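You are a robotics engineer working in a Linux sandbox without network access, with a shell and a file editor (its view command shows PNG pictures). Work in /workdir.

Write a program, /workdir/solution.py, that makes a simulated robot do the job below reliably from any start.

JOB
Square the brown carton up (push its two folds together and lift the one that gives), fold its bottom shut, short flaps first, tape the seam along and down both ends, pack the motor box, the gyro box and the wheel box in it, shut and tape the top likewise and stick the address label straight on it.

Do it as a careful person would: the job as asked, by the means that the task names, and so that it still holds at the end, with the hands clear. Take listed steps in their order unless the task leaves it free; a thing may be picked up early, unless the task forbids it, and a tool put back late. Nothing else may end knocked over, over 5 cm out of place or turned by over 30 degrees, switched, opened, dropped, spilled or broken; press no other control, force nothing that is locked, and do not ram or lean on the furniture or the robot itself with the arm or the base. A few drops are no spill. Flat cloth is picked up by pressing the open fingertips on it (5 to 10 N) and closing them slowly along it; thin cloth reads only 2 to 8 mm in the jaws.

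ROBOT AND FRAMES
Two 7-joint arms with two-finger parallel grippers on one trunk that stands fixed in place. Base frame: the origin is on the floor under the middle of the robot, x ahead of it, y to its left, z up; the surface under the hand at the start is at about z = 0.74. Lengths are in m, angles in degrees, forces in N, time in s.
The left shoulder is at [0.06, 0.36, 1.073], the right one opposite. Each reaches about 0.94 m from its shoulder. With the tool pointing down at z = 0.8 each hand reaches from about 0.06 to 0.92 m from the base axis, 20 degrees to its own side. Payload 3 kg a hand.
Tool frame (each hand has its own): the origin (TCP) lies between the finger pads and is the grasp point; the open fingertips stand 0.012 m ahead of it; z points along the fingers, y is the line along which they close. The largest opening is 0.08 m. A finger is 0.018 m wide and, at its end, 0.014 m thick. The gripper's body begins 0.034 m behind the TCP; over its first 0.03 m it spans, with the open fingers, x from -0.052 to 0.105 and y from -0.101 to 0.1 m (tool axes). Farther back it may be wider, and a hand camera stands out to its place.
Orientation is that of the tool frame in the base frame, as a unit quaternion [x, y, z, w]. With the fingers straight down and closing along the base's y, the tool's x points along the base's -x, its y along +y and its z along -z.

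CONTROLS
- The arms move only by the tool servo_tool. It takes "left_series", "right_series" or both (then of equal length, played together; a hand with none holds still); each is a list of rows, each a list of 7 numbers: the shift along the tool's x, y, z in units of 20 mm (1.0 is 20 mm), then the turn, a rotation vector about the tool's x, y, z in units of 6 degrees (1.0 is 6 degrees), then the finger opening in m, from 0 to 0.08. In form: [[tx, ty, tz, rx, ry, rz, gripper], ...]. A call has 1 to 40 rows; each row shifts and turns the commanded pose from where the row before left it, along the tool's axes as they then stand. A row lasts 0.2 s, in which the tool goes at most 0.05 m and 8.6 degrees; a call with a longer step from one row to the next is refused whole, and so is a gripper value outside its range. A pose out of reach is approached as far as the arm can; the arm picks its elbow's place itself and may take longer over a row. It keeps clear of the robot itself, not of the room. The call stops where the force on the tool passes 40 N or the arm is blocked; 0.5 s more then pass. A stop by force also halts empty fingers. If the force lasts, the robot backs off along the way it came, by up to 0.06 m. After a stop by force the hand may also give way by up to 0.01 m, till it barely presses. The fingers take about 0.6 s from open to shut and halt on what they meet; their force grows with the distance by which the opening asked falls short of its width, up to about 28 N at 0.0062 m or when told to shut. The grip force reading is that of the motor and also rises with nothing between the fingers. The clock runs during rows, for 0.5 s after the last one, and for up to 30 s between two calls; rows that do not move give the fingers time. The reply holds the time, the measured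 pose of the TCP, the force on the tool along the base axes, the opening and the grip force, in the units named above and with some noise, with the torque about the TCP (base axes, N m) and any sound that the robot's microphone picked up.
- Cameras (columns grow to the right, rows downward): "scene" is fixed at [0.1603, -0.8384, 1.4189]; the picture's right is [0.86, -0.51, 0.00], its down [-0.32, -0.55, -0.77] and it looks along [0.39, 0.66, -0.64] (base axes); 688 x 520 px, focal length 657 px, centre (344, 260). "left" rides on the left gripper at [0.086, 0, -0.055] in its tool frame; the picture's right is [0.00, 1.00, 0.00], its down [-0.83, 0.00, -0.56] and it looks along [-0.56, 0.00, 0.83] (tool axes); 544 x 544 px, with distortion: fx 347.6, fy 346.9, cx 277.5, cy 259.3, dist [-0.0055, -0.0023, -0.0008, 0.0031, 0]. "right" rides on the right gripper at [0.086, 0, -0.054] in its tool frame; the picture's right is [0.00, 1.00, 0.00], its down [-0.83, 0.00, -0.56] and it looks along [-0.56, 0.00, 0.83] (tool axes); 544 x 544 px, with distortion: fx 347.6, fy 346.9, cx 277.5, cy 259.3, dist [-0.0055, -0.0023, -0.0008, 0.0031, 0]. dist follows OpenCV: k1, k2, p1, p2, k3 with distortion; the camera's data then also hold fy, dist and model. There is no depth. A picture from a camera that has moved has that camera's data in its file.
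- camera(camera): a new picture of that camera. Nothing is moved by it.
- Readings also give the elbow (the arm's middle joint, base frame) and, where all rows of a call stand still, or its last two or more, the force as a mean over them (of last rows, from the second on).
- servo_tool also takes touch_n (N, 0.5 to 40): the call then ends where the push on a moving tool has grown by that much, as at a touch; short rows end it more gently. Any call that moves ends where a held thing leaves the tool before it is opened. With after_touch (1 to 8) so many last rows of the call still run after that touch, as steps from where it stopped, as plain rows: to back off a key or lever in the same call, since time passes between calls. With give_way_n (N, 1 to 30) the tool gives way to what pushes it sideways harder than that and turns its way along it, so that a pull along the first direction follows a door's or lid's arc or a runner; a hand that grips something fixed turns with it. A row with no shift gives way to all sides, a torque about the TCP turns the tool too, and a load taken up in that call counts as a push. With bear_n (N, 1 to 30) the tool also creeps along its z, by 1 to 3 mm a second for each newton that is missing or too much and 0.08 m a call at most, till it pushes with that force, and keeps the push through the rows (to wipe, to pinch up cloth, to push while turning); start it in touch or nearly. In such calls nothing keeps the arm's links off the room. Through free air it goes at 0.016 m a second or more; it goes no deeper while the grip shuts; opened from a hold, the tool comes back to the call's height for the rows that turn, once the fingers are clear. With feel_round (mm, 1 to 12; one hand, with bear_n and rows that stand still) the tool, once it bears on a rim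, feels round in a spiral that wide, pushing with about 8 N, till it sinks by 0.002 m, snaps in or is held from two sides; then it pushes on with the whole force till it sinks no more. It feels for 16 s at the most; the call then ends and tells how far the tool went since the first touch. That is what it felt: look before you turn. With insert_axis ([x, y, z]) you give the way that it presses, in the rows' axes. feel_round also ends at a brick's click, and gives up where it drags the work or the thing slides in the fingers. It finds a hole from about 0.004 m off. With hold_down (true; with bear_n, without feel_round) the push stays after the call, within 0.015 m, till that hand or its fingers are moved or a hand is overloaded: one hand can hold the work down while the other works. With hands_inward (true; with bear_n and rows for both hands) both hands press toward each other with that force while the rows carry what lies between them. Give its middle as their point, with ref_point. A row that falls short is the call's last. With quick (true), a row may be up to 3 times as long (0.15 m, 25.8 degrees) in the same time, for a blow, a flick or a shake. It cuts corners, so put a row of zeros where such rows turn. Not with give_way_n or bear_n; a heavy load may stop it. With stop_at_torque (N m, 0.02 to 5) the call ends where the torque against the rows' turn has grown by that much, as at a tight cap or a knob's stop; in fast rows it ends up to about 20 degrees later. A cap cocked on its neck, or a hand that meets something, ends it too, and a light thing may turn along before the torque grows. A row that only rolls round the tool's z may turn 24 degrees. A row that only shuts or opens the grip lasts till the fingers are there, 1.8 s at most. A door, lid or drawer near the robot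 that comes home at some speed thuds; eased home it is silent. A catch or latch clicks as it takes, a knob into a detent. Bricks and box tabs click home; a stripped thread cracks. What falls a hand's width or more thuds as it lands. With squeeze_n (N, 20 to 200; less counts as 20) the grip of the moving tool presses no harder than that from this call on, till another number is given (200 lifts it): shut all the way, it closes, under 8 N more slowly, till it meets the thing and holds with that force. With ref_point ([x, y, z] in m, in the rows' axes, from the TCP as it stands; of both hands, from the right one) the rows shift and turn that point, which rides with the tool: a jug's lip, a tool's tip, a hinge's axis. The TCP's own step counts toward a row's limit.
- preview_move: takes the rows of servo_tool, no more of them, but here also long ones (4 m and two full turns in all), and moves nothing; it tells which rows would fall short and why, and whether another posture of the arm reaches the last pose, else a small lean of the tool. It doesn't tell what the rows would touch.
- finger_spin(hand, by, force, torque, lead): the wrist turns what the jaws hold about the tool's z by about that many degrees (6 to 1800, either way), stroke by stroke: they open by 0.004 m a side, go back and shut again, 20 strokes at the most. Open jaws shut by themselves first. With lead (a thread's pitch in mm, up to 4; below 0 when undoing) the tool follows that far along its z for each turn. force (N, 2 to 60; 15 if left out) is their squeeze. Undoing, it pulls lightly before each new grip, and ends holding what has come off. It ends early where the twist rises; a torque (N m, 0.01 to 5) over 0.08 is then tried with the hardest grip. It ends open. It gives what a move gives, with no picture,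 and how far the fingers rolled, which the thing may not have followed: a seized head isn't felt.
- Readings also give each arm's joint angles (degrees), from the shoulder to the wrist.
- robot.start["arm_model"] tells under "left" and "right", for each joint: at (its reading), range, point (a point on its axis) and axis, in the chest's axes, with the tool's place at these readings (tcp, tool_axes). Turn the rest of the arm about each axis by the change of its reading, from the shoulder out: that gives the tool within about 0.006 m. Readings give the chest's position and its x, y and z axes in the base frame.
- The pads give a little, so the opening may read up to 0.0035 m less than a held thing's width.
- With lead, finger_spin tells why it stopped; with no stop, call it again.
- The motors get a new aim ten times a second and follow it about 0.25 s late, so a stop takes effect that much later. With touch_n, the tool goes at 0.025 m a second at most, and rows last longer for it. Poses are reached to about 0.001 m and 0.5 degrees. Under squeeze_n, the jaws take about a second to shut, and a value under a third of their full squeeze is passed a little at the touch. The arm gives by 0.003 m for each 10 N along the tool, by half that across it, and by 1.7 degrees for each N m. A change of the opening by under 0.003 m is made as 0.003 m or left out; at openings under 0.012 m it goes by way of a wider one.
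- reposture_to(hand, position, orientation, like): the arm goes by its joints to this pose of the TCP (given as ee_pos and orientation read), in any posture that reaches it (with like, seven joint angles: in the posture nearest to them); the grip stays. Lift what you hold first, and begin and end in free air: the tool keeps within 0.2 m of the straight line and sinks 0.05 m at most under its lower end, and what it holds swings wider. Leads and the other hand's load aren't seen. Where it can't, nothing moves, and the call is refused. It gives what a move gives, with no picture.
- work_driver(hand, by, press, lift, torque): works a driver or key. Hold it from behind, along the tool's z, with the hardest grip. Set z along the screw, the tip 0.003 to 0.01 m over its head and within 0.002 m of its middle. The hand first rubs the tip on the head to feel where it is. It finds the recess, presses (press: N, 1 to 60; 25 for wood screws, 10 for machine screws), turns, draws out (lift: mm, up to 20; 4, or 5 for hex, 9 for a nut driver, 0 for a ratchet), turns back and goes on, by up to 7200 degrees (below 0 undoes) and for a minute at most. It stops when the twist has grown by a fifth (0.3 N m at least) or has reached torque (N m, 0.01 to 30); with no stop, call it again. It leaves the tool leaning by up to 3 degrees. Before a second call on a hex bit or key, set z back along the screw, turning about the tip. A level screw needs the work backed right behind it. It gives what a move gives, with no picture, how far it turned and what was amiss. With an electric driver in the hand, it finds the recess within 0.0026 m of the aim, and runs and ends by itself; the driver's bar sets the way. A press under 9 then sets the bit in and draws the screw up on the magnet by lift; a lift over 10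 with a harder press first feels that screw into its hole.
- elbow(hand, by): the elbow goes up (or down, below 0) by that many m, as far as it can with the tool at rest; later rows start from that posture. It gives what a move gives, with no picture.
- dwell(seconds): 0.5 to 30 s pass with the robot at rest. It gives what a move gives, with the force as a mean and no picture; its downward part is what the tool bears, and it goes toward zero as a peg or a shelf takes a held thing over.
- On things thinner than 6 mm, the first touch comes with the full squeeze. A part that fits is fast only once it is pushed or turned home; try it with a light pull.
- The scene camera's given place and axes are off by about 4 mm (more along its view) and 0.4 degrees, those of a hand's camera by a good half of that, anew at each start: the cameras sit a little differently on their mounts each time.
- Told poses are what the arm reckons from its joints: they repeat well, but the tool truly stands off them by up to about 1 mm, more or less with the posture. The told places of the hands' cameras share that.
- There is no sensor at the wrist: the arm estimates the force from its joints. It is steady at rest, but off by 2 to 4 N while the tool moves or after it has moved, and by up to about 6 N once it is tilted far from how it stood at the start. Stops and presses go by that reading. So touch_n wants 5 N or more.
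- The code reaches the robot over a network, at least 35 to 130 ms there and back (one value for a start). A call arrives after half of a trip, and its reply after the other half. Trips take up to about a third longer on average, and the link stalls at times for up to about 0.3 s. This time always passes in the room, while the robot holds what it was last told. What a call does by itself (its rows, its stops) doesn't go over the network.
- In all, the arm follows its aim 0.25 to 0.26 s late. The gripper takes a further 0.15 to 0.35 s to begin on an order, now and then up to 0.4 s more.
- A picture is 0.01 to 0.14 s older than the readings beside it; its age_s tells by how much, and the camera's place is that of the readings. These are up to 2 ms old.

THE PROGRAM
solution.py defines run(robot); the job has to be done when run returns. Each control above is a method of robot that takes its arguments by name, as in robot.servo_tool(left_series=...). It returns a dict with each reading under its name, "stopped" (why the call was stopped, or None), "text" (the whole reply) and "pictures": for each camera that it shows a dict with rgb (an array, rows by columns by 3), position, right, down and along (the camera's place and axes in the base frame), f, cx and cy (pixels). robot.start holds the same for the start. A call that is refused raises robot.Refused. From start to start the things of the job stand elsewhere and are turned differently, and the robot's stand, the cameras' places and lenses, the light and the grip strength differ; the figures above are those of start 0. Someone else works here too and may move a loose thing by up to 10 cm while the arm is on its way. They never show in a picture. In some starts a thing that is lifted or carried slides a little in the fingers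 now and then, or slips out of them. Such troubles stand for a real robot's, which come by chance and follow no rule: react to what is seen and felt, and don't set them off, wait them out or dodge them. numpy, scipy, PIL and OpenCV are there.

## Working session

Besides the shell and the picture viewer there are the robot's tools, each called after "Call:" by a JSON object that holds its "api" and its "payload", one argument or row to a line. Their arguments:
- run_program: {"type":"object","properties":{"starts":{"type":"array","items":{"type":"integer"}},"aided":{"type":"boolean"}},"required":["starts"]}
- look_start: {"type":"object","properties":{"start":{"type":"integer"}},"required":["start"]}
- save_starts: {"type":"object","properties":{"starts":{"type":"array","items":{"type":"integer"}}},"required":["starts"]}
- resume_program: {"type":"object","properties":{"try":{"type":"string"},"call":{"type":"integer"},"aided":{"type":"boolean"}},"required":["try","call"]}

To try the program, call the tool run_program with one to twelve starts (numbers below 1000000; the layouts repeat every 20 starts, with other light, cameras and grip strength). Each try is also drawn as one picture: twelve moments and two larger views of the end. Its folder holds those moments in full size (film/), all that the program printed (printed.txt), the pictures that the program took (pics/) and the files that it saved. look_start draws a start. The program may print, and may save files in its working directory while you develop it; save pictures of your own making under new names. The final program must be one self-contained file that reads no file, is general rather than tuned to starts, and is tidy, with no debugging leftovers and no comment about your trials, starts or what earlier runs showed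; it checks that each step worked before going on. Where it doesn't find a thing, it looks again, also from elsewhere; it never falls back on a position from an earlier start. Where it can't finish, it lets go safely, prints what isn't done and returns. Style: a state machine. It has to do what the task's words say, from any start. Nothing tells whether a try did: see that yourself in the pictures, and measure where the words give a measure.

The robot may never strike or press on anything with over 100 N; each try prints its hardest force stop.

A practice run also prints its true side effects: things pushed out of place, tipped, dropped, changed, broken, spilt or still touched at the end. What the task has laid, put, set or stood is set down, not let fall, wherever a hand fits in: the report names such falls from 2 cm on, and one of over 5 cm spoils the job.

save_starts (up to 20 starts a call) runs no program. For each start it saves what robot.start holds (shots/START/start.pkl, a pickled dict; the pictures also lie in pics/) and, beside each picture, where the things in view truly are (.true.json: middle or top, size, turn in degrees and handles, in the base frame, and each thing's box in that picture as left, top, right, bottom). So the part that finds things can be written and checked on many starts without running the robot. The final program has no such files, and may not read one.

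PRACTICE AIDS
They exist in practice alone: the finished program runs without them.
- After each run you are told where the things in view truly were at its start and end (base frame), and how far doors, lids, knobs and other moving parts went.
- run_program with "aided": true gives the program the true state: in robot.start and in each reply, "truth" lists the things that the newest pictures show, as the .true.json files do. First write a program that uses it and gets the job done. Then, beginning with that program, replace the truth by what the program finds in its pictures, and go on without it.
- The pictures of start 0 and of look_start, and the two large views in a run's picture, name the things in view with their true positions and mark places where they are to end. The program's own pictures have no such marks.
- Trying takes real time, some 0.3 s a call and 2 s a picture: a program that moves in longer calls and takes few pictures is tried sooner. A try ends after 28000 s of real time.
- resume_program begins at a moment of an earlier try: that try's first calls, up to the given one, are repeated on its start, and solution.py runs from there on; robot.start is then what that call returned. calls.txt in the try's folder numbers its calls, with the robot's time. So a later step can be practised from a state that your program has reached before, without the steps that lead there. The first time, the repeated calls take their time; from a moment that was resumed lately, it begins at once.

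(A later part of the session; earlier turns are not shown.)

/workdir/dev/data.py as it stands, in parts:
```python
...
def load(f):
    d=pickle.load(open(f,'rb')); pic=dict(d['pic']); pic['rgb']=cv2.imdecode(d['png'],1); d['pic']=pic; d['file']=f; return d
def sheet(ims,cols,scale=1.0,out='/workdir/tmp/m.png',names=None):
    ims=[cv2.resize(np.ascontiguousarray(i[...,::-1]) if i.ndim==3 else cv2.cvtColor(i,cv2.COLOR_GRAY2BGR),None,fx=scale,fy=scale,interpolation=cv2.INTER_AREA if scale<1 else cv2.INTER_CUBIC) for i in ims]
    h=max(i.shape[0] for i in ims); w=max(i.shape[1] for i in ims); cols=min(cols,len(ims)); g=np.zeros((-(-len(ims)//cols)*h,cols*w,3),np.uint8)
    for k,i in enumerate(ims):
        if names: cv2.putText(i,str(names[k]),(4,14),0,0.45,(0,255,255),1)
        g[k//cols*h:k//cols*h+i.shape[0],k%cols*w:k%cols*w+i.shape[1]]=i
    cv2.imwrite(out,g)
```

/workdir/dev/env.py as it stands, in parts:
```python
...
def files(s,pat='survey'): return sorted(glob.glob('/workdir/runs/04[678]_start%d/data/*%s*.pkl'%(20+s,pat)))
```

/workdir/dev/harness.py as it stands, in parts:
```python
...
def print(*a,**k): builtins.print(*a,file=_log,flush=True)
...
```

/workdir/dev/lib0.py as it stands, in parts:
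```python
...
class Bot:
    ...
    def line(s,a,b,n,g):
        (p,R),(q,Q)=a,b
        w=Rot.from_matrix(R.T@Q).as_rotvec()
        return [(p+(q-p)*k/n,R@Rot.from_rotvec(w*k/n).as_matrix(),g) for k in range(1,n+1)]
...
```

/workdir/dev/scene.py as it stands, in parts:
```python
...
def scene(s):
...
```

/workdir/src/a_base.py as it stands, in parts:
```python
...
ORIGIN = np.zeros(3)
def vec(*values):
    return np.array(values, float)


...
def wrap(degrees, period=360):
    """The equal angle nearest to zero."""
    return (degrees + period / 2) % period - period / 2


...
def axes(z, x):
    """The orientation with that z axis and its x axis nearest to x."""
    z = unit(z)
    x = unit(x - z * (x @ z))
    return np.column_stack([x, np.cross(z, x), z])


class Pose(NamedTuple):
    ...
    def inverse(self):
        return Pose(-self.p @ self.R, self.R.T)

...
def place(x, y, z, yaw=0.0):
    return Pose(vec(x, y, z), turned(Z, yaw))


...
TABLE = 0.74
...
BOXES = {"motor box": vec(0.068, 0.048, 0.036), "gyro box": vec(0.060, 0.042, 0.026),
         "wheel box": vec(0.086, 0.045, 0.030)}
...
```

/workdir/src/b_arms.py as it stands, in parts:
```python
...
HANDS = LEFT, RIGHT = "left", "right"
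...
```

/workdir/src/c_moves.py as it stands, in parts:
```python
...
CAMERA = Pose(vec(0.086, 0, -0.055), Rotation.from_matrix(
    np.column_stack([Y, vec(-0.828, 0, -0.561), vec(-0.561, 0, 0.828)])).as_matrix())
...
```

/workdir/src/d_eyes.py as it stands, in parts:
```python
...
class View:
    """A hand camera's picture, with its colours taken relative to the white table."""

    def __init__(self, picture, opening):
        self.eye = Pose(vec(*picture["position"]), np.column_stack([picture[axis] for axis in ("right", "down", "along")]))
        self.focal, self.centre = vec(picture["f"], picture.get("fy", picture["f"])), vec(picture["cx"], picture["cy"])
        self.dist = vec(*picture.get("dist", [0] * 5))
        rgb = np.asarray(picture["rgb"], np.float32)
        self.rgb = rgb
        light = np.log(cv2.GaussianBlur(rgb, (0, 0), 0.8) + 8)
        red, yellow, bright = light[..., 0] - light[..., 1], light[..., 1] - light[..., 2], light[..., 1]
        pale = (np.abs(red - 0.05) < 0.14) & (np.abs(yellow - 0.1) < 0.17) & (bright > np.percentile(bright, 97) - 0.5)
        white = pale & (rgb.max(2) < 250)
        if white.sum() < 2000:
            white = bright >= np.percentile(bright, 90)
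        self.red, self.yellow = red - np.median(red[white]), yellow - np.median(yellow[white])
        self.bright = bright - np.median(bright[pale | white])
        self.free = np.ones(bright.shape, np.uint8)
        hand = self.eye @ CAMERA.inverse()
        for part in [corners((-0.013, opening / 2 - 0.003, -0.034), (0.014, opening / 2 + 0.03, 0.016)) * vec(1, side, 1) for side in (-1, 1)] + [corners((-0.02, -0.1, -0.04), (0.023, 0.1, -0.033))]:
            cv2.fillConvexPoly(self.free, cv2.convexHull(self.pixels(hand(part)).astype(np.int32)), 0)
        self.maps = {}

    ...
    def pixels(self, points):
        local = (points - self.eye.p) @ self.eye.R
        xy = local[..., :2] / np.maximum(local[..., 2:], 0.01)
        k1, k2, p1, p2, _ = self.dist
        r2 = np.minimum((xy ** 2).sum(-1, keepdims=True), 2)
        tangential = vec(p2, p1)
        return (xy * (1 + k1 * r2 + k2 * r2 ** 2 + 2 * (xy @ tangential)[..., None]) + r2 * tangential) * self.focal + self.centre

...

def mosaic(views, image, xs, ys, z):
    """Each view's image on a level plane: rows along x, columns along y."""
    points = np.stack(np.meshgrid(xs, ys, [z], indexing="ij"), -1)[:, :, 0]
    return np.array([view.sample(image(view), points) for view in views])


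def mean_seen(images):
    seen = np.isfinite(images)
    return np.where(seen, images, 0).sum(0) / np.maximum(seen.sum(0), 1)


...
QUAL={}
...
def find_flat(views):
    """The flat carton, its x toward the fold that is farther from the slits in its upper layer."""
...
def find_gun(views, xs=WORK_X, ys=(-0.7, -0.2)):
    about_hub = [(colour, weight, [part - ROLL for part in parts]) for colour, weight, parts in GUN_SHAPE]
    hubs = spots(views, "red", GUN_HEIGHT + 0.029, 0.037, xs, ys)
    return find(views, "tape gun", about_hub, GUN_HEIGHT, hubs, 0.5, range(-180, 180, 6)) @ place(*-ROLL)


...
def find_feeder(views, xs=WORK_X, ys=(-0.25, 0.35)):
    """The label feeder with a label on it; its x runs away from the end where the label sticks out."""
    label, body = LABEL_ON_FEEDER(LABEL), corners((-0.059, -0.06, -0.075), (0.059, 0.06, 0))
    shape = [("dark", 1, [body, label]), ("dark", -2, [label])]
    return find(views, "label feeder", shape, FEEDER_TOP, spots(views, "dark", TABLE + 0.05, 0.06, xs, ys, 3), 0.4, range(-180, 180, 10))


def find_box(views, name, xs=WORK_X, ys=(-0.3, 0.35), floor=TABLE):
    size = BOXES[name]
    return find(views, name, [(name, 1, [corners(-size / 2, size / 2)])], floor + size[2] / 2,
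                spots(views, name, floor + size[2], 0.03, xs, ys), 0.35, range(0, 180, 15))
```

```bash
cd /workdir; cat dev/build.sh dev/harness.py dev/truth.py dev/env.py dev/data.py dev/last.sh; cat tmp/p1.py tmp/v1.py
```

```text
#!/bin/bash
cd /workdir; echo "$@" > dev/stop
cat src/a_base.py src/b_arms.py src/c_moves.py src/f_job.py dev/harness.py dev/truth.py > solution.py; python3 -m py_compile solution.py

# ================= dev harness
import pickle, glob, builtins, sys, os, traceback, time as _time
np.set_printoptions(suppress=True,linewidth=200,precision=4)
_log=open('log.txt','w')
def print(*a,**k): builtins.print(*a,file=_log,flush=True)
class Spy:
    def __init__(s,r): s.r=r; s.start=r.start; s.n=0; s.state=''; s.T={}
    def __getattr__(s,k):
        f=getattr(s.r,k)
        if not callable(f) or k=='preview_move': return f
        def g(*a,**kw):
            s.n+=1; r=f(*a,**kw)
            if k=='camera':
                T={t['name'].replace('brown carton','C').strip():t for t in r.get('truth',[]) if 'centre' in t}
                r['T']=T; pic=r['pictures'][kw['camera']]
                if T and getattr(s,'keep',True):
                    os.makedirs('data',exist_ok=True)
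                    pickle.dump(dict(T=T,state=s.state,cam=kw['camera'],pic={k:v for k,v in pic.items() if k!='rgb'},png=cv2.imencode('.png',pic['rgb'])[1]),open('data/%03d_%s_%s.pkl'%(s.n,s.state,kw['camera']),'wb'))
            else:
                extra=[l for l in r['text'].split('\n') if ('out of reach' in l or 'itself' in l)]
                if r['stopped'] and 'changed by' not in r['stopped']: print('   STOP',s.n,r['stopped'][:300])
                snd=[r[k] for k in r if 'heard' in k and r[k]]
                if snd and getattr(s,'sounds',True): print('   SOUND',s.n,snd)
                if extra: print('   NOTE',s.n,str(extra)[:300])
            return r
        return g
def tline(T):
    s=''
    for n,t in sorted(T.items()):
        if n.startswith('C ') and 'now' in t and abs(t['now'])>1.6 and n not in('C back wall',) and not(n=='C right wall' and 'C left wall' in T): s+=' %s=%g'%(''.join(w[0] for w in n.split()[1:]),t['now'])
    if 'C' in T: s+=' | C %s yaw %s tilt %s'%(T['C']['centre'],T['C']['yaw'],T['C']['tilt'])
    return s
def peek(job,*cams,tag=''):
    L=job.arms.reading; f=lambda v,n:' '.join('%.*f'%(n,x) for x in v); T={}
    job.robot.keep=False
    for c in (cams or ('left','right')):
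        if c: T.update(job.robot.camera(camera=c)['T'])
    job.robot.keep=True
    print('  %d t=%.0f %s'%(job.robot.n,L['time_s'],tag),*['%s[%s] F[%s] g%.1f j4=%.0f|'%(h[0],f(L[h+'_ee_pos'],3),f(L[h+'_ft_force'],0),1000*L[h+'_finger_gap'],L[h+'_joint angles'][3]) for h in HANDS],*[L[k] for k in L if 'heard' in k],tline(T))
    return T
def joints(job):
    L=job.arms.reading
    for h in HANDS: print('     ',h[0],np.round(L[h+'_joint angles']).astype(int),'elbow',np.round(L[h+'_elbow'],2))
def plain(o):
    if isinstance(o,Pose): return ('__pose__',o.p,o.R)
    if isinstance(o,dict): return {k:plain(v) for k,v in o.items()}
    if type(o) in(list,tuple): return type(o)(plain(v) for v in o)
    if type(o).__name__ in('Room',): return ('__obj__',type(o).__name__,plain(o.__dict__))
    return o
def unplain(o):
    if type(o) is tuple and len(o)==3 and isinstance(o[0],str):
        if o[0]=='__pose__': return Pose(o[1],o[2])
        if o[0]=='__obj__': x=object.__new__(globals()[o[1]]); x.__dict__.update(unplain(o[2])); return x
    if isinstance(o,dict): return {k:unplain(v) for k,v in o.items()}
    if type(o) in(list,tuple): return type(o)(unplain(v) for v in o)
    return o
def mark(job,name):
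    job.arms.dwell(0.5); L=job.arms.reading
    pickle.dump(dict(t=L['time_s'],p=np.r_[L['left_ee_pos'],L['right_ee_pos']],state=name,n=job.robot.n,
        job=plain({k:v for k,v in job.__dict__.items() if k not in('robot','arms') and not callable(v) or isinstance(v,Pose)}),arms=plain(dict(aim=job.arms.aim,opening=job.arms.opening))),open('ck_%03d_%s.pkl'%(job.robot.n,name),'wb'))
    print('==',name,'call',job.robot.n,'t=%.0f'%L['time_s']); job.robot.state=name; joints(job)
def resume(job):
    st=job.robot.start
    if st['time_s']==0: return None
    key=np.r_[st['left_ee_pos'],st['right_ee_pos']]
    for f in sorted(glob.glob('/workdir/runs/*/ck_*_*.pkl'),reverse=True):
        c=pickle.load(open(f,'rb'))
        if 'job' in c and abs(c['t']-st['time_s'])<0.35 and np.abs(c['p']-key).max()<0.0015:
            job.__dict__.update(unplain(c['job'])); job.arms.__dict__.update(unplain(c['arms'])); job.robot.n=c['n']; print('resumed',f); job.robot.state=c['state']
            return getattr(job,c['state'])
    raise RuntimeError('no checkpoint')

class View:
    def __init__(s,reply,cam): s.T=reply['T']
def merged(views):
    T={}
    for v in views: T.update(v.T)
    print('   truth',tline(T)); return T
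def find_flat(views):
    T=merged(views)['C']; return place(*T['centre'][:2],TABLE,T['yaw'])@place(0.066,0,0)
def find_gun(views):
    T=merged(views)['red tape gun']; print('   gun',T['centre'],T['yaw'],T['tilt']); return place(*T['centre'][:2],GUN_HEIGHT,T['yaw'])@place(-0.0523,-0.0173,0)
def find_box(views,name):
    T=merged(views)[name]; return place(*T['centre'],T['yaw'])
def middle(T):
    for a,b in(('C','C back wall'),('C left wall','C right wall')):
        if a in T and b in T: return (vec(*T[a]['centre'])+vec(*T[b]['centre']))/2
def find_tube(views,guess):
    T=merged(views); return place(*middle(T)[:2],TABLE+0.071,T['C']['yaw']),180-T['C back wall']['now']
def find_carton(views,guess):
    T=merged(views); c=middle(T); w=T['C'] if 'C' in T else T['C back wall']
    yaw=T['C']['yaw'] if 'C' in T else heading(vec(*T['C left wall']['centre'])-vec(*T['C right wall']['centre']))
    P=place(*c[:2],guess.p[2],guess.yaw+wrap(yaw-guess.yaw,180)); flaps=dict(left=0,right=0,near=0,far=0)
    for n,t in T.items():
        if n.endswith('flap'):
            q=P.inverse()(t['centre'])
            if ('bottom' in n)==(guess.p[2]>0.82): flaps[('left' if q[1]>0 else 'right') if n.split()[1] in('front','back') else ('far' if q[0]>0 else 'near')]=t['now']
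    return P,flaps
def run(robot):
    job=Job(Spy(robot)); state=resume(job); first=state is not None; state=state or job.survey
    stop=open('/workdir/dev/stop').read().split()
    while state:
        if not first: mark(job,state.__name__)
        if state.__name__ in stop and not first: break
        first=False
        try: state=state()
        except Exception as e:
            print(traceback.format_exc()[-900:]); peek(job,'scene','left','right'); joints(job); break
import sys,glob,os; sys.path.insert(0,'/workdir/dev')
exec(''.join(open('/workdir/src/'+f).read() for f in ('a_base.py','b_arms.py','c_moves.py','d_eyes.py','e_room.py')))
from data import load,sheet
from lay import truth
exec(open('/workdir/dev/scene.py').read())
np.set_printoptions(suppress=True,precision=3,linewidth=200)
def files(s,pat='survey'): return sorted(glob.glob('/workdir/runs/04[678]_start%d/data/*%s*.pkl'%(20+s,pat)))
import pickle,cv2,numpy as np
def load(f):
    d=pickle.load(open(f,'rb')); pic=dict(d['pic']); pic['rgb']=cv2.imdecode(d['png'],1); d['pic']=pic; d['file']=f; return d
def sheet(ims,cols,scale=1.0,out='/workdir/tmp/m.png',names=None):
    ims=[cv2.resize(np.ascontiguousarray(i[...,::-1]) if i.ndim==3 else cv2.cvtColor(i,cv2.COLOR_GRAY2BGR),None,fx=scale,fy=scale,interpolation=cv2.INTER_AREA if scale<1 else cv2.INTER_CUBIC) for i in ims]
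    h=max(i.shape[0] for i in ims); w=max(i.shape[1] for i in ims); cols=min(cols,len(ims)); g=np.zeros((-(-len(ims)//cols)*h,cols*w,3),np.uint8)
    for k,i in enumerate(ims):
        if names: cv2.putText(i,str(names[k]),(4,14),0,0.45,(0,255,255),1)
        g[k//cols*h:k//cols*h+i.shape[0],k%cols*w:k%cols*w+i.shape[1]]=i
    cv2.imwrite(out,g)
#!/bin/bash
# usage: last.sh cols scale pattern range
D=$(ls -d /workdir/runs/* | tail -1)
cut -c1-260 $D/log.txt
[ -n "$1" ] && python3 /workdir/dev/mont.py /workdir/tmp/m.png $1 $2 $(ls $D/pics/*$3.png | grep -v /000_ | sed -n "${4:-1,99}p")
exec(open('/workdir/tmp/map.py').read().split("if __name__")[0]); exec(open('/workdir/src/e_room.py').read())
import time
from multiprocessing import Pool
def room(d): return Room(d['front'],d['left'],d['leaf'],d['gun'],d['label']@place(0.038,0,0),dict(d['boxes']))
def dots(im,P,c):
    for q in px(P): cv2.circle(im,tuple(q),1,c,-1)
def cl(R,P): return 1e3*R.clearance(P,also=R.box_blocks())[0]
def one(s):
    d=scene(s); R=room(d); t=time.time(); im=draw(d,s); out='%2d'%s; flat=d['flat']
    for it in range(5):
        sq=R.place_to_square(flat,True); tip=R.place_to_tip(sq.way[-1]@place(-0.03,0,0),True); st=R.place_to_stand(True); bb=R.bench('bottom',True); bt=R.bench('top',True)
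        keep=underside(*[p.points for p in(sq,tip,st,bb,bt)])
        bad=[n for n,b in zip(R.boxes,R.box_blocks()) if min(b.clearance(np.vstack([p.points for p in(tip,st,bb,bt)]))[0],R.grasp(n,bt.way[0])[1]+0.002)<SCANT or b.clearance(sq.points)[0]<min(SCANT,b.clearance(level(flat)(footprint(FLAT_LENGTH,FLAT_WIDTH)))[0]-0.002)]
        if not bad: break
        n=bad[0]; way,touch,op=R.shift_of(n,bt.way[0],keep,[Block(flat,(FLAT_LENGTH,FLAT_WIDTH),0.011)])
        R.boxes[n]=way[-1]; h=BOXES[n]/2; rect(im,way[-1],-h[0],h[0],-h[1],h[1],(0,0,0),1); cv2.arrowedLine(im,px(way[0].p),px(way[-1].p),(0,0,0),1)
        out+=' %s(%.0fmm,%.0f)'%(n[0],1e3*np.linalg.norm(way[1].p-way[0].p),way[0].angle_to(way[1]))
    out=out.ljust(45)
    for nm,p in(('sq',sq),('tip',tip),('st',st),('bb',bb),('bt',bt)): out+='|%s %.2f %.2f %4.0f c%2.0f '%(nm,*p.way[-1].p[:2],p.way[-1].yaw,cl(R,p.points))
    out+='| g '+' '.join('%.0f'%(1e3*R.grasp(n,bt.way[0])[1]) for n in BOXES)+' %.0fs'%(time.time()-t)
    rect(im,sq.way[-1],-FLAT_LENGTH,FLAT_LENGTH,-FLAT_WIDTH,FLAT_WIDTH,(0,0,0),1); rect(im,bt.way[0],-0.1,0.1,-0.07,0.07,(200,0,200),1)
    return out,im
if __name__=='__main__':
  res=Pool(2).map(one,range(20)); ims=[r[1] for r in res]; print('\n'.join(r[0] for r in res))
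  cv2.imwrite('/workdir/tmp/m.png',np.vstack([np.hstack(ims[i:i+4]) for i in range(0,20,4)]))
exec(open('/workdir/dev/env.py').read())
import time
from multiprocessing import Pool
def err(n,f,T,period=360):
    try: P=f()
    except Unseen: return '%s UNSEEN %.2f'%(n,QUAL.get(n,0))
    d=T.inverse()(P.p); return '%s %4.1f %4.1f %4.1f q%.2f'%(n[:2],1e3*d[0],1e3*d[1],wrap(P.yaw-T.yaw,period),QUAL[n])
def one(s):
    d=scene(s); t=time.time(); V=[View(load(f)['pic'],0.08) for f in files(s)]
    o=[err('carton',lambda:find_flat(V),d['flat'])+' %.2f/%.2f'%tuple(QUAL.get('slit',(0,0))),err('tape gun',lambda:find_gun(V),d['gun']),err('label feeder',lambda:find_feeder(V),d['label']@place(0.038,0,0))]+[err(n,lambda:find_box(V,n),d['boxes'][n],180) for n in BOXES]
    return '%2d '%s+'|'.join(o)+' %.0fs'%(time.time()-t)
if __name__=='__main__': print('\n'.join(Pool(2).map(one,range(20))))
```

```bash
cd /workdir; cat tmp/f1.py; cat dev/scene.py dev/lay.py; ls shots | tr '\n' ' '; ls runs | tail -30 | tr '\n' ' '; ls runs/046_start20 runs/046_start20/data; cat dev/e15.py | head -150 | tail -40
```

```text
exec(open('/workdir/dev/env.py').read())
import pickle
ims=[]
for s in range(0,12):
    d=pickle.load(open('/workdir/shots/%d/start.pkl'%s,'rb')); h=HANDS[s%2]
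    v=View(d['pictures'][h],0.08); H=Pose(vec(*d[h+'_ee_pos']),Rotation.from_quat(d[h+'_orientation']).as_matrix())
    im=cv2.resize((255*(v.rgb/255)**0.7).astype(np.uint8),None,fx=3,fy=3,interpolation=cv2.INTER_CUBIC); g=d[h+'_finger_gap']/2
    for side in(-1,1):
        for q in v.pixels(H(corners((-0.009,g,-0.009),(0.009,g+0.008,0.012))*vec(1,side,1))): cv2.circle(im,(int(3*q[0]+1.5),int(3*q[1]+1.5)),2,(255,0,0),-1)
    ims.append(np.hstack([im[1000:1350,150:500],im[1000:1350,1150:1500]]))
    print(h,H.inverse()(v.eye.p)*1e3,d[h+'_finger_gap'],v.focal,v.centre)
sheet(ims,3,0.9)
import sys; sys.path.insert(0,'/workdir/dev')
from lay import truth
LEAF={0:0.69,2:0.82,4:0.88,5:0.82,6:0.777}
def scene(s):
    T=truth(s); d={}
    C=T['C']; d['flat']=place(*C['centre'][:2],TABLE,C['yaw'])@place(0.066,0,0)
    G=T['red tape gun']; d['gun']=place(*G['centre'][:2],GUN_HEIGHT,G['yaw'])@place(-0.0523,-0.0173,0)
    d['boxes']={n:place(*T[n]['centre'],T[n]['yaw']) for n in BOXES}
    L=T['address label']; d['label']=place(*L['centre'][:2],0.815,L['yaw']+90)
    P=T.get('new propeller'); d['front']=P['centre'][0]-0.2 if P else 0.40; d['left']=P['centre'][1]+0.815 if P else 0.2
    d['leaf']=T['carton leaflet']['centre'][0]-0.0965 if 'carton leaflet' in T else LEAF[s]
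    return d
import pickle,glob,numpy as np
def truth(s):
    T={}
    for f in sorted(glob.glob('/workdir/runs/04[678]_start%d/data/*.pkl'%(20+s))): T.update(pickle.load(open(f,'rb'))['T'])
    return T
if __name__=='__main__':
    for s in range(20):
        T=truth(s); f=lambda n:('%5.2f %5.2f %4.0f'%(*T[n]['centre'][:2],T[n]['yaw']) if n in T else '       -        ')
        print('%2d'%s,'|'.join(f(n) for n in('C','label feeder','red tape gun','carton leaflet','new propeller')))
0 1 10 11 12 13 14 15 16 17 18 19 2 3 4 5 6 7 8 9 039_start6 040_start6 041_start6 042_start6 043_start6 044_start6 045_start6 046_start20 046_start21 047_start22 047_start23 047_start24 047_start25 047_start26 047_start27 047_start28 047_start29 047_start30 047_start31 047_start32 047_start33 048_start34 048_start35 048_start36 048_start37 048_start38 048_start39 049_start21 049_start36 050_start6 runs/046_start20:
T.pkl
calls.txt
data
film
film.png
log.txt
pics
printed.txt
solution.py

runs/046_start20/data:
002_survey_left.pkl
003_survey_right.pkl
004_survey_scene.pkl
007_survey_right.pkl
009_near_right.pkl
010_near_left.pkl
013_box_left.pkl
015_box_left.pkl
017_box_left.pkl
def longs(b,c,ex,z0):
    ey=np.cross(Z,ex)
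    def at(t,l=0.045):
        out={}
        for h,inw in(('left',-ey),('right',ey)):
            R=frame(-Z*cos(20)+inw*sin(20),x=-inw)
            out[h]=(V(c[0],c[1],z0)-inw*0.0675+l*(inw*sin(t)+Z*cos(t))+0.0035*(Z*sin(t)-inw*cos(t))-R@V(-0.009,0,0.012),R,0.06)
        return out
    def go(steps,**kw):
        hs=[at(*k) for k in steps]; b.moves({h:[k[h] for k in hs] for h in('left','right')},**kw)
    go([(-15,0.16),(-15,0.05)])
    last=-15
    for a in (50,75,93):
        go([(t,0.05) for t in np.linspace(last,a,9)[1:]]); last=a; b.show('long %d'%a); cart(b,('left','right'))
    go([(t,0.05) for t in np.linspace(last,30,9)[1:]]); go([(20,0.15)]); cart(b,('left','right'))
ROLLER=V(0.194,-0.033,0.0)
G2T=np.diag([-1.,1,-1])
def gunR(a,m=-X):  # lean a: handle backward positive
    u=-Z*cos(a)+m*sin(a); v=-Z*sin(a)-m*cos(a)
    return np.column_stack([u,v,np.cross(u,v)])
def gun_at(c,a,m=-X):
    G=gunR(a,m); return c-G@ROLLER,G@G2T,None
def get_gun(b,c,yaw):
    Rg=rot(Z,yaw); g=V(c[0],c[1],0.769)-Rg@V(0.0523,0.0173,0); R=Rg@G2T
    b.moves({'right':[(g+0.3*Z,R,0.05),(g+0.05*Z,R,0.05)]}); b.move('right',g,R,step=0.02)
    b.fingers('right',0); b.show('grip','r')
    b.move('right',g+0.05*Z,R,step=0.02); b.move('right',g+0.33*Z); thing(b,'gun','right')

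def run(robot):
    b=boot(robot); c,ex=b.S['c'],b.S['ex']; ey=np.cross(Z,ex)
    p,R=b.pose('left')
    b.move('left',p+0.06*Z,step=0.01); b.show('left up'); cart(b,('left',))
    R=frame(-Z*cos(35)-ey*sin(35),x=ey); q=V(c[0],c[1],0.902)+ey*0.058-R@V(0.009,0,0.012)
    b.moves({'left':[(p+0.06*Z+0.15*ey,None,0.08),(q+0.04*Z+0.08*ey,R,0.08),(q+0.01*Z,R,0.08)]}); b.move('left',q-0.007*Z,step=0.005); b.show('hold')
    far=V(c[0],c[1],0.902)+ex*0.0985; near=far-0.197*ex
    b.moves({'right':[gun_at(near+0.009*Z+0.06*ex,15,-ex)]},step=0.01,turn=4); b.show('top'); mark(b,'top')
    for a in (5,-5,-10,-15,-20,-25,-30,-35,-40,-45):
        b.moves({'right':[gun_at(near+0.009*Z+0.06*ex,a,-ex)]},step=0.01,turn=4); b.show('a %d'%a)
        if b.last['stopped']: break
    b.pic('scene'); b.pic('left'); b.pic('right')
```

```bash
cd /workdir; cat > tmp/f2.py <<'E'
exec(open('/workdir/dev/env.py').read())
ims=[]
for s in (0,3,7,12):
  for h in ('left','right'):
    fs=[f for f in files(s) if f.endswith(h+'.pkl')]+[f for f in files(s,'near') if f.endswith(h+'.pkl')]
    I=np.array([load(f)['pic']['rgb'] for f in fs]).max(0)
    ims.append((255*(I[300:]/255)**0.7).astype(np.uint8))
sheet(ims,2,1.2)
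E
python3 tmp/f2.py
```

```text
(no output)
```

View /workdir/tmp/m.png

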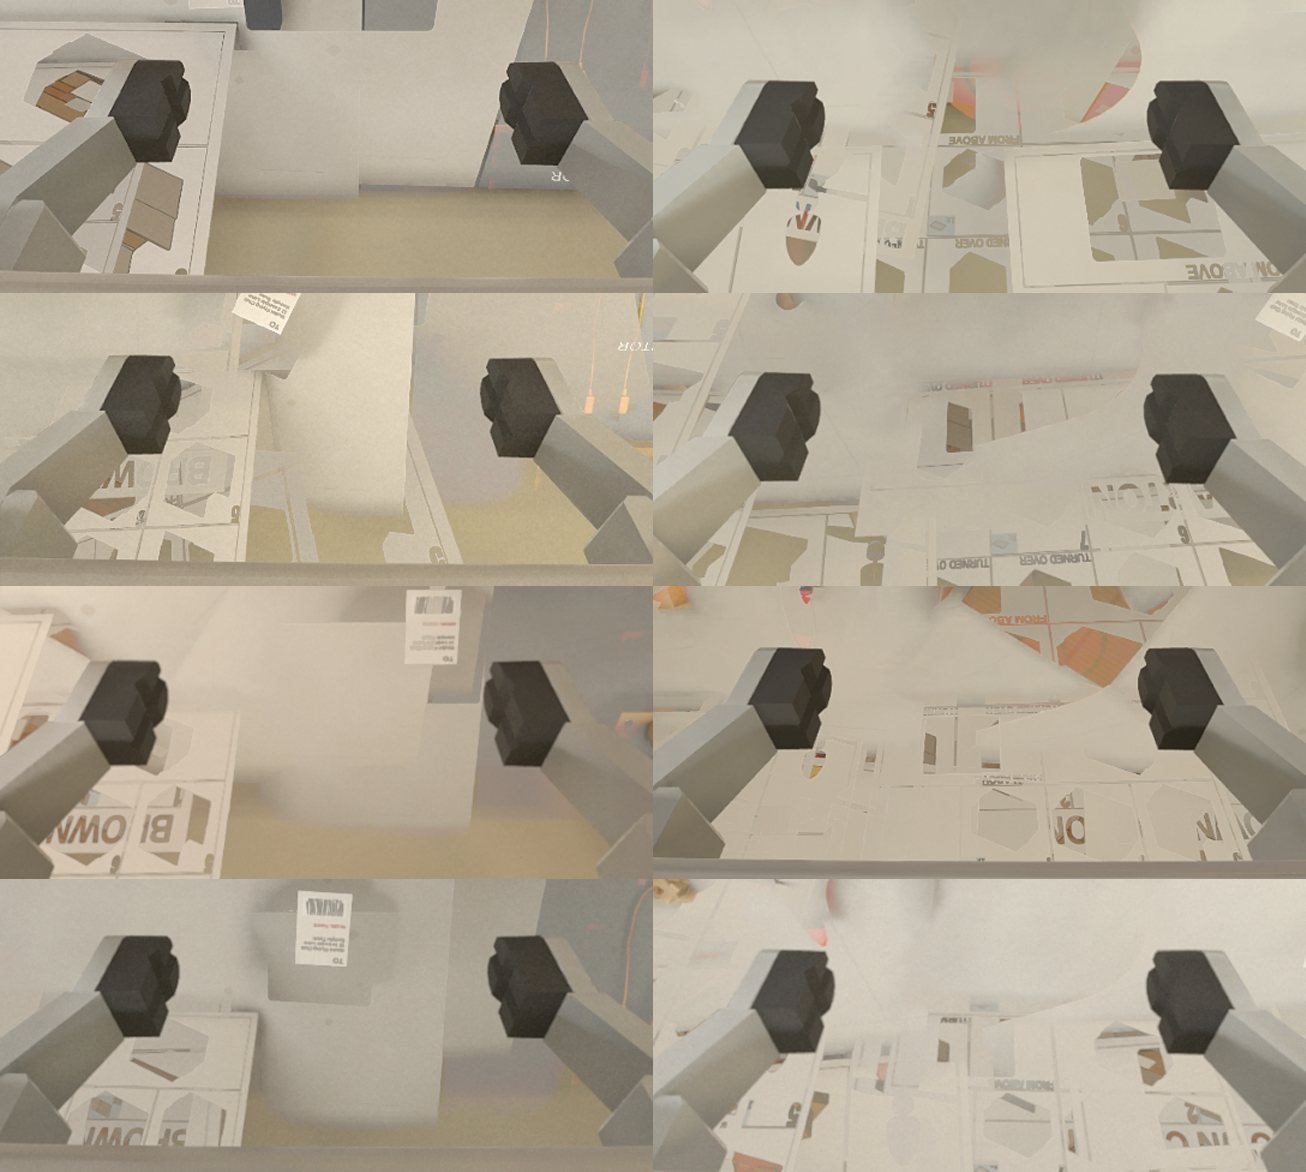

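```bash
cd /workdir; python3 - <<'E'
import re
s=open('src/d_eyes.py').read()
s=s.replace('''    def __init__(self, picture, opening):
        self.eye = Pose(vec(*picture["position"]), np.column_stack([picture[axis] for axis in ("right", "down", "along")]))
''','''    def __init__(self, picture, opening, mount_error=ORIGIN):
        told = Pose(vec(*picture["position"]), np.column_stack([picture[axis] for axis in ("right", "down", "along")]))
        self.eye = Pose(told(mount_error), told.R)
''')
s=s.replace('''def mosaic(''','''PADS = np.array([[0.0, -0.0445, 0.0], [0.0, 0.0445, 0.0]])  # the middles of the dark pads, with the jaws wide open


def pad_pixels(views, hand):
    """Where the pads show in those views of one camera; hand is the hand's pose in the first."""
    brightest = np.max([view.bright for view in views], 0)
    found = []
    for column, row in views[0].pixels(hand(PADS)).astype(int):
        window = brightest[row - 75:row + 75, max(column - 75, 0):column + 75]
        dark = (window < np.percentile(window, 8) + 0.5).astype(np.uint8)
        _, _, stats, middles = cv2.connectedComponentsWithStats(cv2.morphologyEx(dark, cv2.MORPH_OPEN, np.ones((7, 7))))
        QUAL.setdefault('pad',[]).append(stats[1:, cv2.CC_STAT_AREA].max())
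        found.append(middles[1 + stats[1:, cv2.CC_STAT_AREA].argmax()] + (max(column - 75, 0), row - 75))
    return np.array(found)


def mount_error(views, hand):
    """How far the camera sits from its told place, in its own axes."""
    seen, eye = pad_pixels(views, hand), views[0].eye
    error = least_squares(lambda shift: (views[0].pixels(hand(PADS) - eye.R @ shift) - seen).ravel(), ORIGIN, x_scale=0.001).x
    return error if np.linalg.norm(error) < 0.015 else ORIGIN


def mosaic(''',1)
open('src/d_eyes.py','w').write(s)
E
cat > tmp/f3.py <<'E'
exec(open('/workdir/dev/env.py').read())
import pickle
E=[]
for s in range(20):
  d=pickle.load(open('/workdir/shots/%d/start.pkl'%s,'rb'))
  for h in HANDS:
    v=View(d['pictures'][h],0.08); H=Pose(vec(*d[h+'_ee_pos']),Rotation.from_quat(d[h+'_orientation']).as_matrix())
    M=H.inverse()@v.eye
    e=mount_error([v],H); E.append(e); print(s,h,M.p*1e3,np.degrees(Rotation.from_matrix(CAMERA.R.T@M.R).as_rotvec()),e*1e3,QUAL.pop('pad'),d[h+'_finger_gap'])
E=np.array(E)*1e3; print(np.median(E,0),E.std(0))
E
python3 tmp/f3.py
```

```text
0 left [ 85.81    0.6   -54.928] [-0.1   -0.058  0.117] [-3.317  3.474  3.297] [np.int32(4544), np.int32(5787)] 0.08
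0 right [ 86.099   0.672 -55.8  ] [-0.11  -0.08   0.154] [0.462 3.563 0.475] [np.int32(4418), np.int32(4500)] 0.08
1 left [ 86.21   -0.128 -54.728] [-0.142 -0.038  0.005] [-0.754  1.204  3.127] [np.int32(4747), np.int32(4973)] 0.08
1 right [ 85.401  -0.629 -56.4  ] [-0.165 -0.07   0.071] [1.815 0.437 2.157] [np.int32(4595), np.int32(4582)] 0.08
2 left [ 85.7  -0.3 -54.8] [-0.068  0.066  0.081] [ 0.82   2.193 -4.864] [np.int32(4011), np.int32(4011)] 0.0799
2 right [ 85.1  -0.5 -56.3] [-0.13   0.066  0.014] [ 3.752  3.142 -0.048] [np.int32(4695), np.int32(6271)] 0.0799
3 left [ 85.1   0.  -54.8] [-0.205  0.053  0.092] [ 1.836 -0.102  0.783] [np.int32(4615), np.int32(4595)] 0.0801
3 right [ 85.4   0.6 -56. ] [-0.234  0.047  0.021] [-0.849 -0.599  2.361] [np.int32(4651), np.int32(4699)] 0.0801
4 left [ 85.401  -0.529 -54.8  ] [-0.097  0.045 -0.018] [-0.324  2.888  3.396] [np.int32(4556), np.int32(5750)] 0.0801
4 right [ 84.5  -0.3 -56.8] [-0.13   0.013 -0.071] [1.78  1.    4.362] [np.int32(4837), np.int32(4905)] 0.0801
5 left [ 85.6   0.2 -54.8] [-0.032 -0.03  -0.078] [-1.649  1.126 -0.781] [np.int32(4077), np.int32(5687)] 0.0801
5 right [ 86.313   0.167 -55.827] [-0.059 -0.006 -0.094] [-0.038  2.108 -2.965] [np.int32(3950), np.int32(4103)] 0.0801
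6 left [ 86.    0.4 -55.1] [-0.052  0.047  0.052] [-0.66   2.235  0.248] [np.int32(4340), np.int32(4489)] 0.08
6 right [ 87.     -0.074 -56.7  ] [-0.068  0.077  0.06 ] [-1.509  3.816  2.093] [np.int32(4318), np.int32(4638)] 0.08
7 left [ 85.899   0.372 -54.5  ] [-0.048 -0.001  0.042] [-1.997  4.936  0.742] [np.int32(4316), np.int32(6136)] 0.0799
7 right [ 86.401  -0.527 -57.   ] [-0.052  0.     0.027] [1.39  1.723 2.577] [np.int32(4487), np.int32(4575)] 0.0799
8 left [ 85.5    -0.171 -55.2  ] [-0.097  0.023 -0.124] [ 1.428 -1.442 -1.771] [np.int32(4841), np.int32(11007)] 0.08
8 right [ 84.586  -0.469 -56.869] [-0.07  -0.027 -0.094] [ 0.863  1.415 -3.213] [np.int32(3890), np.int32(4071)] 0.08
9 left [ 86.199   0.372 -54.9  ] [-0.043  0.033 -0.019] [-0.378  2.645 -0.199] [np.int32(4360), np.int32(4495)] 0.08
9 right [ 86.4  -0.6 -56.7] [-0.076  0.085 -0.074] [-0.598  2.731  1.209] [np.int32(4350), np.int32(4467)] 0.08
10 left [ 85.7  -0.4 -54.8] [ 0.009 -0.002  0.046] [-1.559  3.098  3.084] [np.int32(4640), np.int32(5802)] 0.08
10 right [ 85.29   -0.518 -55.972] [-0.031 -0.053  0.034] [ 0.811  2.46  -2.404] [np.int32(4560), np.int32(4228)] 0.08
11 left [ 85.1  -0.4 -54.7] [-0.102  0.087  0.002] [-2.672  1.419  4.84 ] [np.int32(5036), np.int32(5430)] 0.08
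11 right [ 85.    0.2 -56.3] [-0.102  0.086 -0.046] [ 1.284 -0.726  2.233] [np.int32(4502), np.int32(4560)] 0.08
12 left [ 85.899   0.372 -54.8  ] [-0.091  0.022  0.008] [-1.574  0.894  2.105] [np.int32(4439), np.int32(5697)] 0.08
12 right [ 86.7   0.1 -56.6] [-0.06   0.052 -0.068] [1.831 3.48  2.306] [np.int32(4732), np.int32(4486)] 0.08
13 left [ 85.199   0.48  -54.699] [ 0.068 -0.106  0.013] [1.078 3.162 3.429] [np.int32(5045), np.int32(5027)] 0.0801
13 right [ 85.4   0.8 -56. ] [ 0.051 -0.058 -0.043] [-0.789  0.963  1.562] [np.int32(4424), np.int32(4614)] 0.0801
14 left [ 85.6  -0.4 -54.9] [-0.04  -0.052 -0.1  ] [ 0.758  0.632 -1.324] [np.int32(4313), np.int32(8286)] 0.0799
14 right [ 85.1   0.2 -55.6] [-0.094  0.03  -0.138] [ 1.342 -0.459 -0.583] [np.int32(4458), np.int32(4513)] 0.0799
15 left [ 85.6   0.3 -54.8] [-0.097  0.017 -0.004] [0. 0. 0.] [np.int32(4225), np.int32(3636)] 0.08
15 right [ 85.988   0.4   -56.072] [-0.028  0.035  0.058] [1.264 3.391 0.092] [np.int32(4380), np.int32(4304)] 0.08
16 left [ 85.71   -0.4   -54.829] [-0.208  0.058  0.087] [-0.431  2.783  0.532] [np.int32(4352), np.int32(5301)] 0.0801
16 right [ 85.1  -0.8 -56.8] [-0.184  0.02  -0.015] [-0.139 -0.345 -1.656] [np.int32(4050), np.int32(4277)] 0.0801
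17 left [ 85.8   0.3 -54.8] [-0.068 -0.09  -0.009] [-1.597  0.73  -0.358] [np.int32(4186), np.int32(5150)] 0.0802
17 right [ 86.303  -0.408 -56.398] [-0.054 -0.096  0.027] [0.002 2.586 2.341] [np.int32(4513), np.int32(4547)] 0.0802
18 left [ 86.011  -0.328 -54.828] [-0.113  0.111  0.013] [-0.001  4.024  0.757] [np.int32(4315), np.int32(5463)] 0.08
18 right [ 85.3  -0.7 -56.8] [-0.11   0.08  -0.057] [ 0.905  1.366 -1.946] [np.int32(4125), np.int32(4144)] 0.08
19 left [ 85.1   0.1 -54.6] [-0.022  0.028  0.1  ] [-0.895  2.906 -1.984] [np.int32(4174), np.int32(4337)] 0.08
19 right [ 85.598   1.271 -56.7  ] [-0.043 -0.05   0.138] [-0.851  1.73   3.446] [np.int32(4632), np.int32(4707)] 0.08
[-0.019  1.919  0.75 ] [1.418 1.491 2.229]
```

```bash
cd /workdir; sed -i 's/^PADS = .*/PADS = np.array([[0.002, -0.0445, 0.0004], [0.002, 0.0445, 0.0004]])  # the middles of the dark pads, with the jaws wide open/' src/d_eyes.py
cat >> dev/env.py <<'E'
def calib(s):
    out={}
    for h in HANDS:
        V=[View(load(f)['pic'],0.08) for f in files(s)+files(s,'near') if f.endswith(h+'.pkl')]
        out[h]=mount_error(V,V[0].eye@CAMERA.inverse())
    return out
def views(s,pat='survey',cal=True):
    E=calib(s); return [View(load(f)['pic'],0.08,E[f.split('_')[-1][:-4]]*cal) for f in files(s,pat) if 'scene' not in f]
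E
cat > tmp/v2.py <<'E'
exec(open('/workdir/dev/env.py').read())
import time
from multiprocessing import Pool
def err(n,f,T,period=360):
    try: P=f()
    except Unseen: return [np.nan]*3+[QUAL.get(n,0)]
    d=P.p-T.p; return [1e3*d[0],1e3*d[1],wrap(P.yaw-T.yaw,period),QUAL[n]]
def one(a):
    s,cal=a; d=scene(s); V=views(s,cal=cal)
    return [err('carton',lambda:find_flat(V),d['flat']),err('tape gun',lambda:find_gun(V),d['gun']),err('label feeder',lambda:find_feeder(V),d['label']@place(0.038,0,0))]+[err(n,lambda:find_box(V,n),d['boxes'][n],180) for n in BOXES]
if __name__=='__main__':
  print(np.array([np.r_[c[LEFT],c[RIGHT]] for c in map(calib,range(20))]).T*1e3)
  for cal in (0,1):
    R=np.array(Pool(2).map(one,[(s,cal) for s in range(20)]))
    print('cal',cal); print(np.hstack([np.nanmean(R,0),np.nanstd(R,0),np.nanmin(R[...,3:],0)]))
E
OMP_NUM_THREADS=1 python3 tmp/v2.py
```

```text
[[-2.757  1.522 -0.689  0.943  1.32   1.39  -0.142  2.108 -0.022 -0.956 -1.256  1.887  0.221 -0.071  1.371 -0.593 -0.846 -2.133  0.381  0.952]
 [ 1.768 -0.575  0.683  0.18  -2.089 -0.64  -2.589 -0.795 -0.058  1.21   0.217 -0.12   2.738 -0.834  2.081 -0.373  0.029  2.403 -1.035  1.214]
 [-2.578  0.236 -0.515 -6.112  2.238 -2.55  -3.027 -0.355 -4.373 -2.073 -1.356 -2.274 -2.877 -2.069 -2.755 -2.117  0.933 -2.321 -3.358 -1.038]
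 [ 0.31  -0.777  1.051  1.196 -1.92  -1.492  1.448  0.576 -1.238  0.698 -0.724  1.91  -0.831  1.445 -1.256  1.693 -0.252 -1.406  1.962  0.877]
 [-1.521 -0.046 -0.583 -1.252  1.881  0.205  0.8    1.384 -2.197 -0.316 -0.203 -0.844 -0.366  1.472 -2.208  2.07  -1.653  1.113 -0.201 -2.052]
 [ 1.929 -2.285 -2.277  2.393 -1.463  0.548  0.57  -3.368 -1.824 -2.098 -1.577 -2.301 -1.684  1.705 -1.671  0.404 -0.671  1.756  1.835  4.583]]
cal 0
[[ 0.002 -2.798 -0.022  0.949  2.059  1.837  0.34   0.033  0.828]
 [ 1.468 -0.829  0.614  0.912  2.405  2.521  0.318  0.023  0.873]
 [-0.546 -1.14  -0.192  0.736  2.082  2.104  0.841  0.079  0.573]
 [-0.573 -0.036  0.613  0.457  1.983  2.072  2.055  0.173  0.18 ]
 [-0.666 -0.771  0.554  0.713  2.387  1.763  1.656  0.169  0.336]
 [-0.518 -0.595  0.474  0.715  1.652  1.719  0.991  0.168  0.386]]
cal 1
[[-0.277 -2.882  0.024  0.953  1.646  1.126  0.335  0.03   0.851]
 [ 1.243 -0.704  0.579  0.915  1.667  1.518  0.26   0.021  0.879]
 [-0.424 -1.067 -0.214  0.746  1.321  0.978  0.688  0.079  0.589]
 [-1.203 -0.088  0.864  0.466  1.325  1.397  1.677  0.175  0.184]
 [-1.625 -0.007  0.549  0.721  1.824  1.398  2.348  0.173  0.331]
 [-0.882 -0.334  0.339  0.723  1.361  0.936  0.906  0.166  0.388]]
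```

```bash
cd /workdir; cat > tmp/m1.py <<'E'
exec(open('/workdir/dev/env.py').read())
ims=[]
for s in range(0,12):
    V=views(s); d=scene(s)
    xs,ys=np.arange(1.0,0.15,-0.003),np.arange(0.42,-0.65,-0.003)
    im=np.stack([mean_seen(mosaic(V,lambda v:v.rgb[...,c],xs,ys,TABLE)) for c in range(3)],-1).astype(np.uint8).copy()
    for x in (d['front'],d['leaf']): cv2.line(im,(0,int((1-x)/0.003)),(20,int((1-x)/0.003)),(255,0,0),1)
    cv2.line(im,(int((0.42-d['left'])/0.003),283),(int((0.42-d['left'])/0.003),260),(255,0,0),1)
    ims.append(im)
sheet(ims,4,1.0,names=range(12))
E
python3 tmp/m1.py
```

```text
(no output)
```

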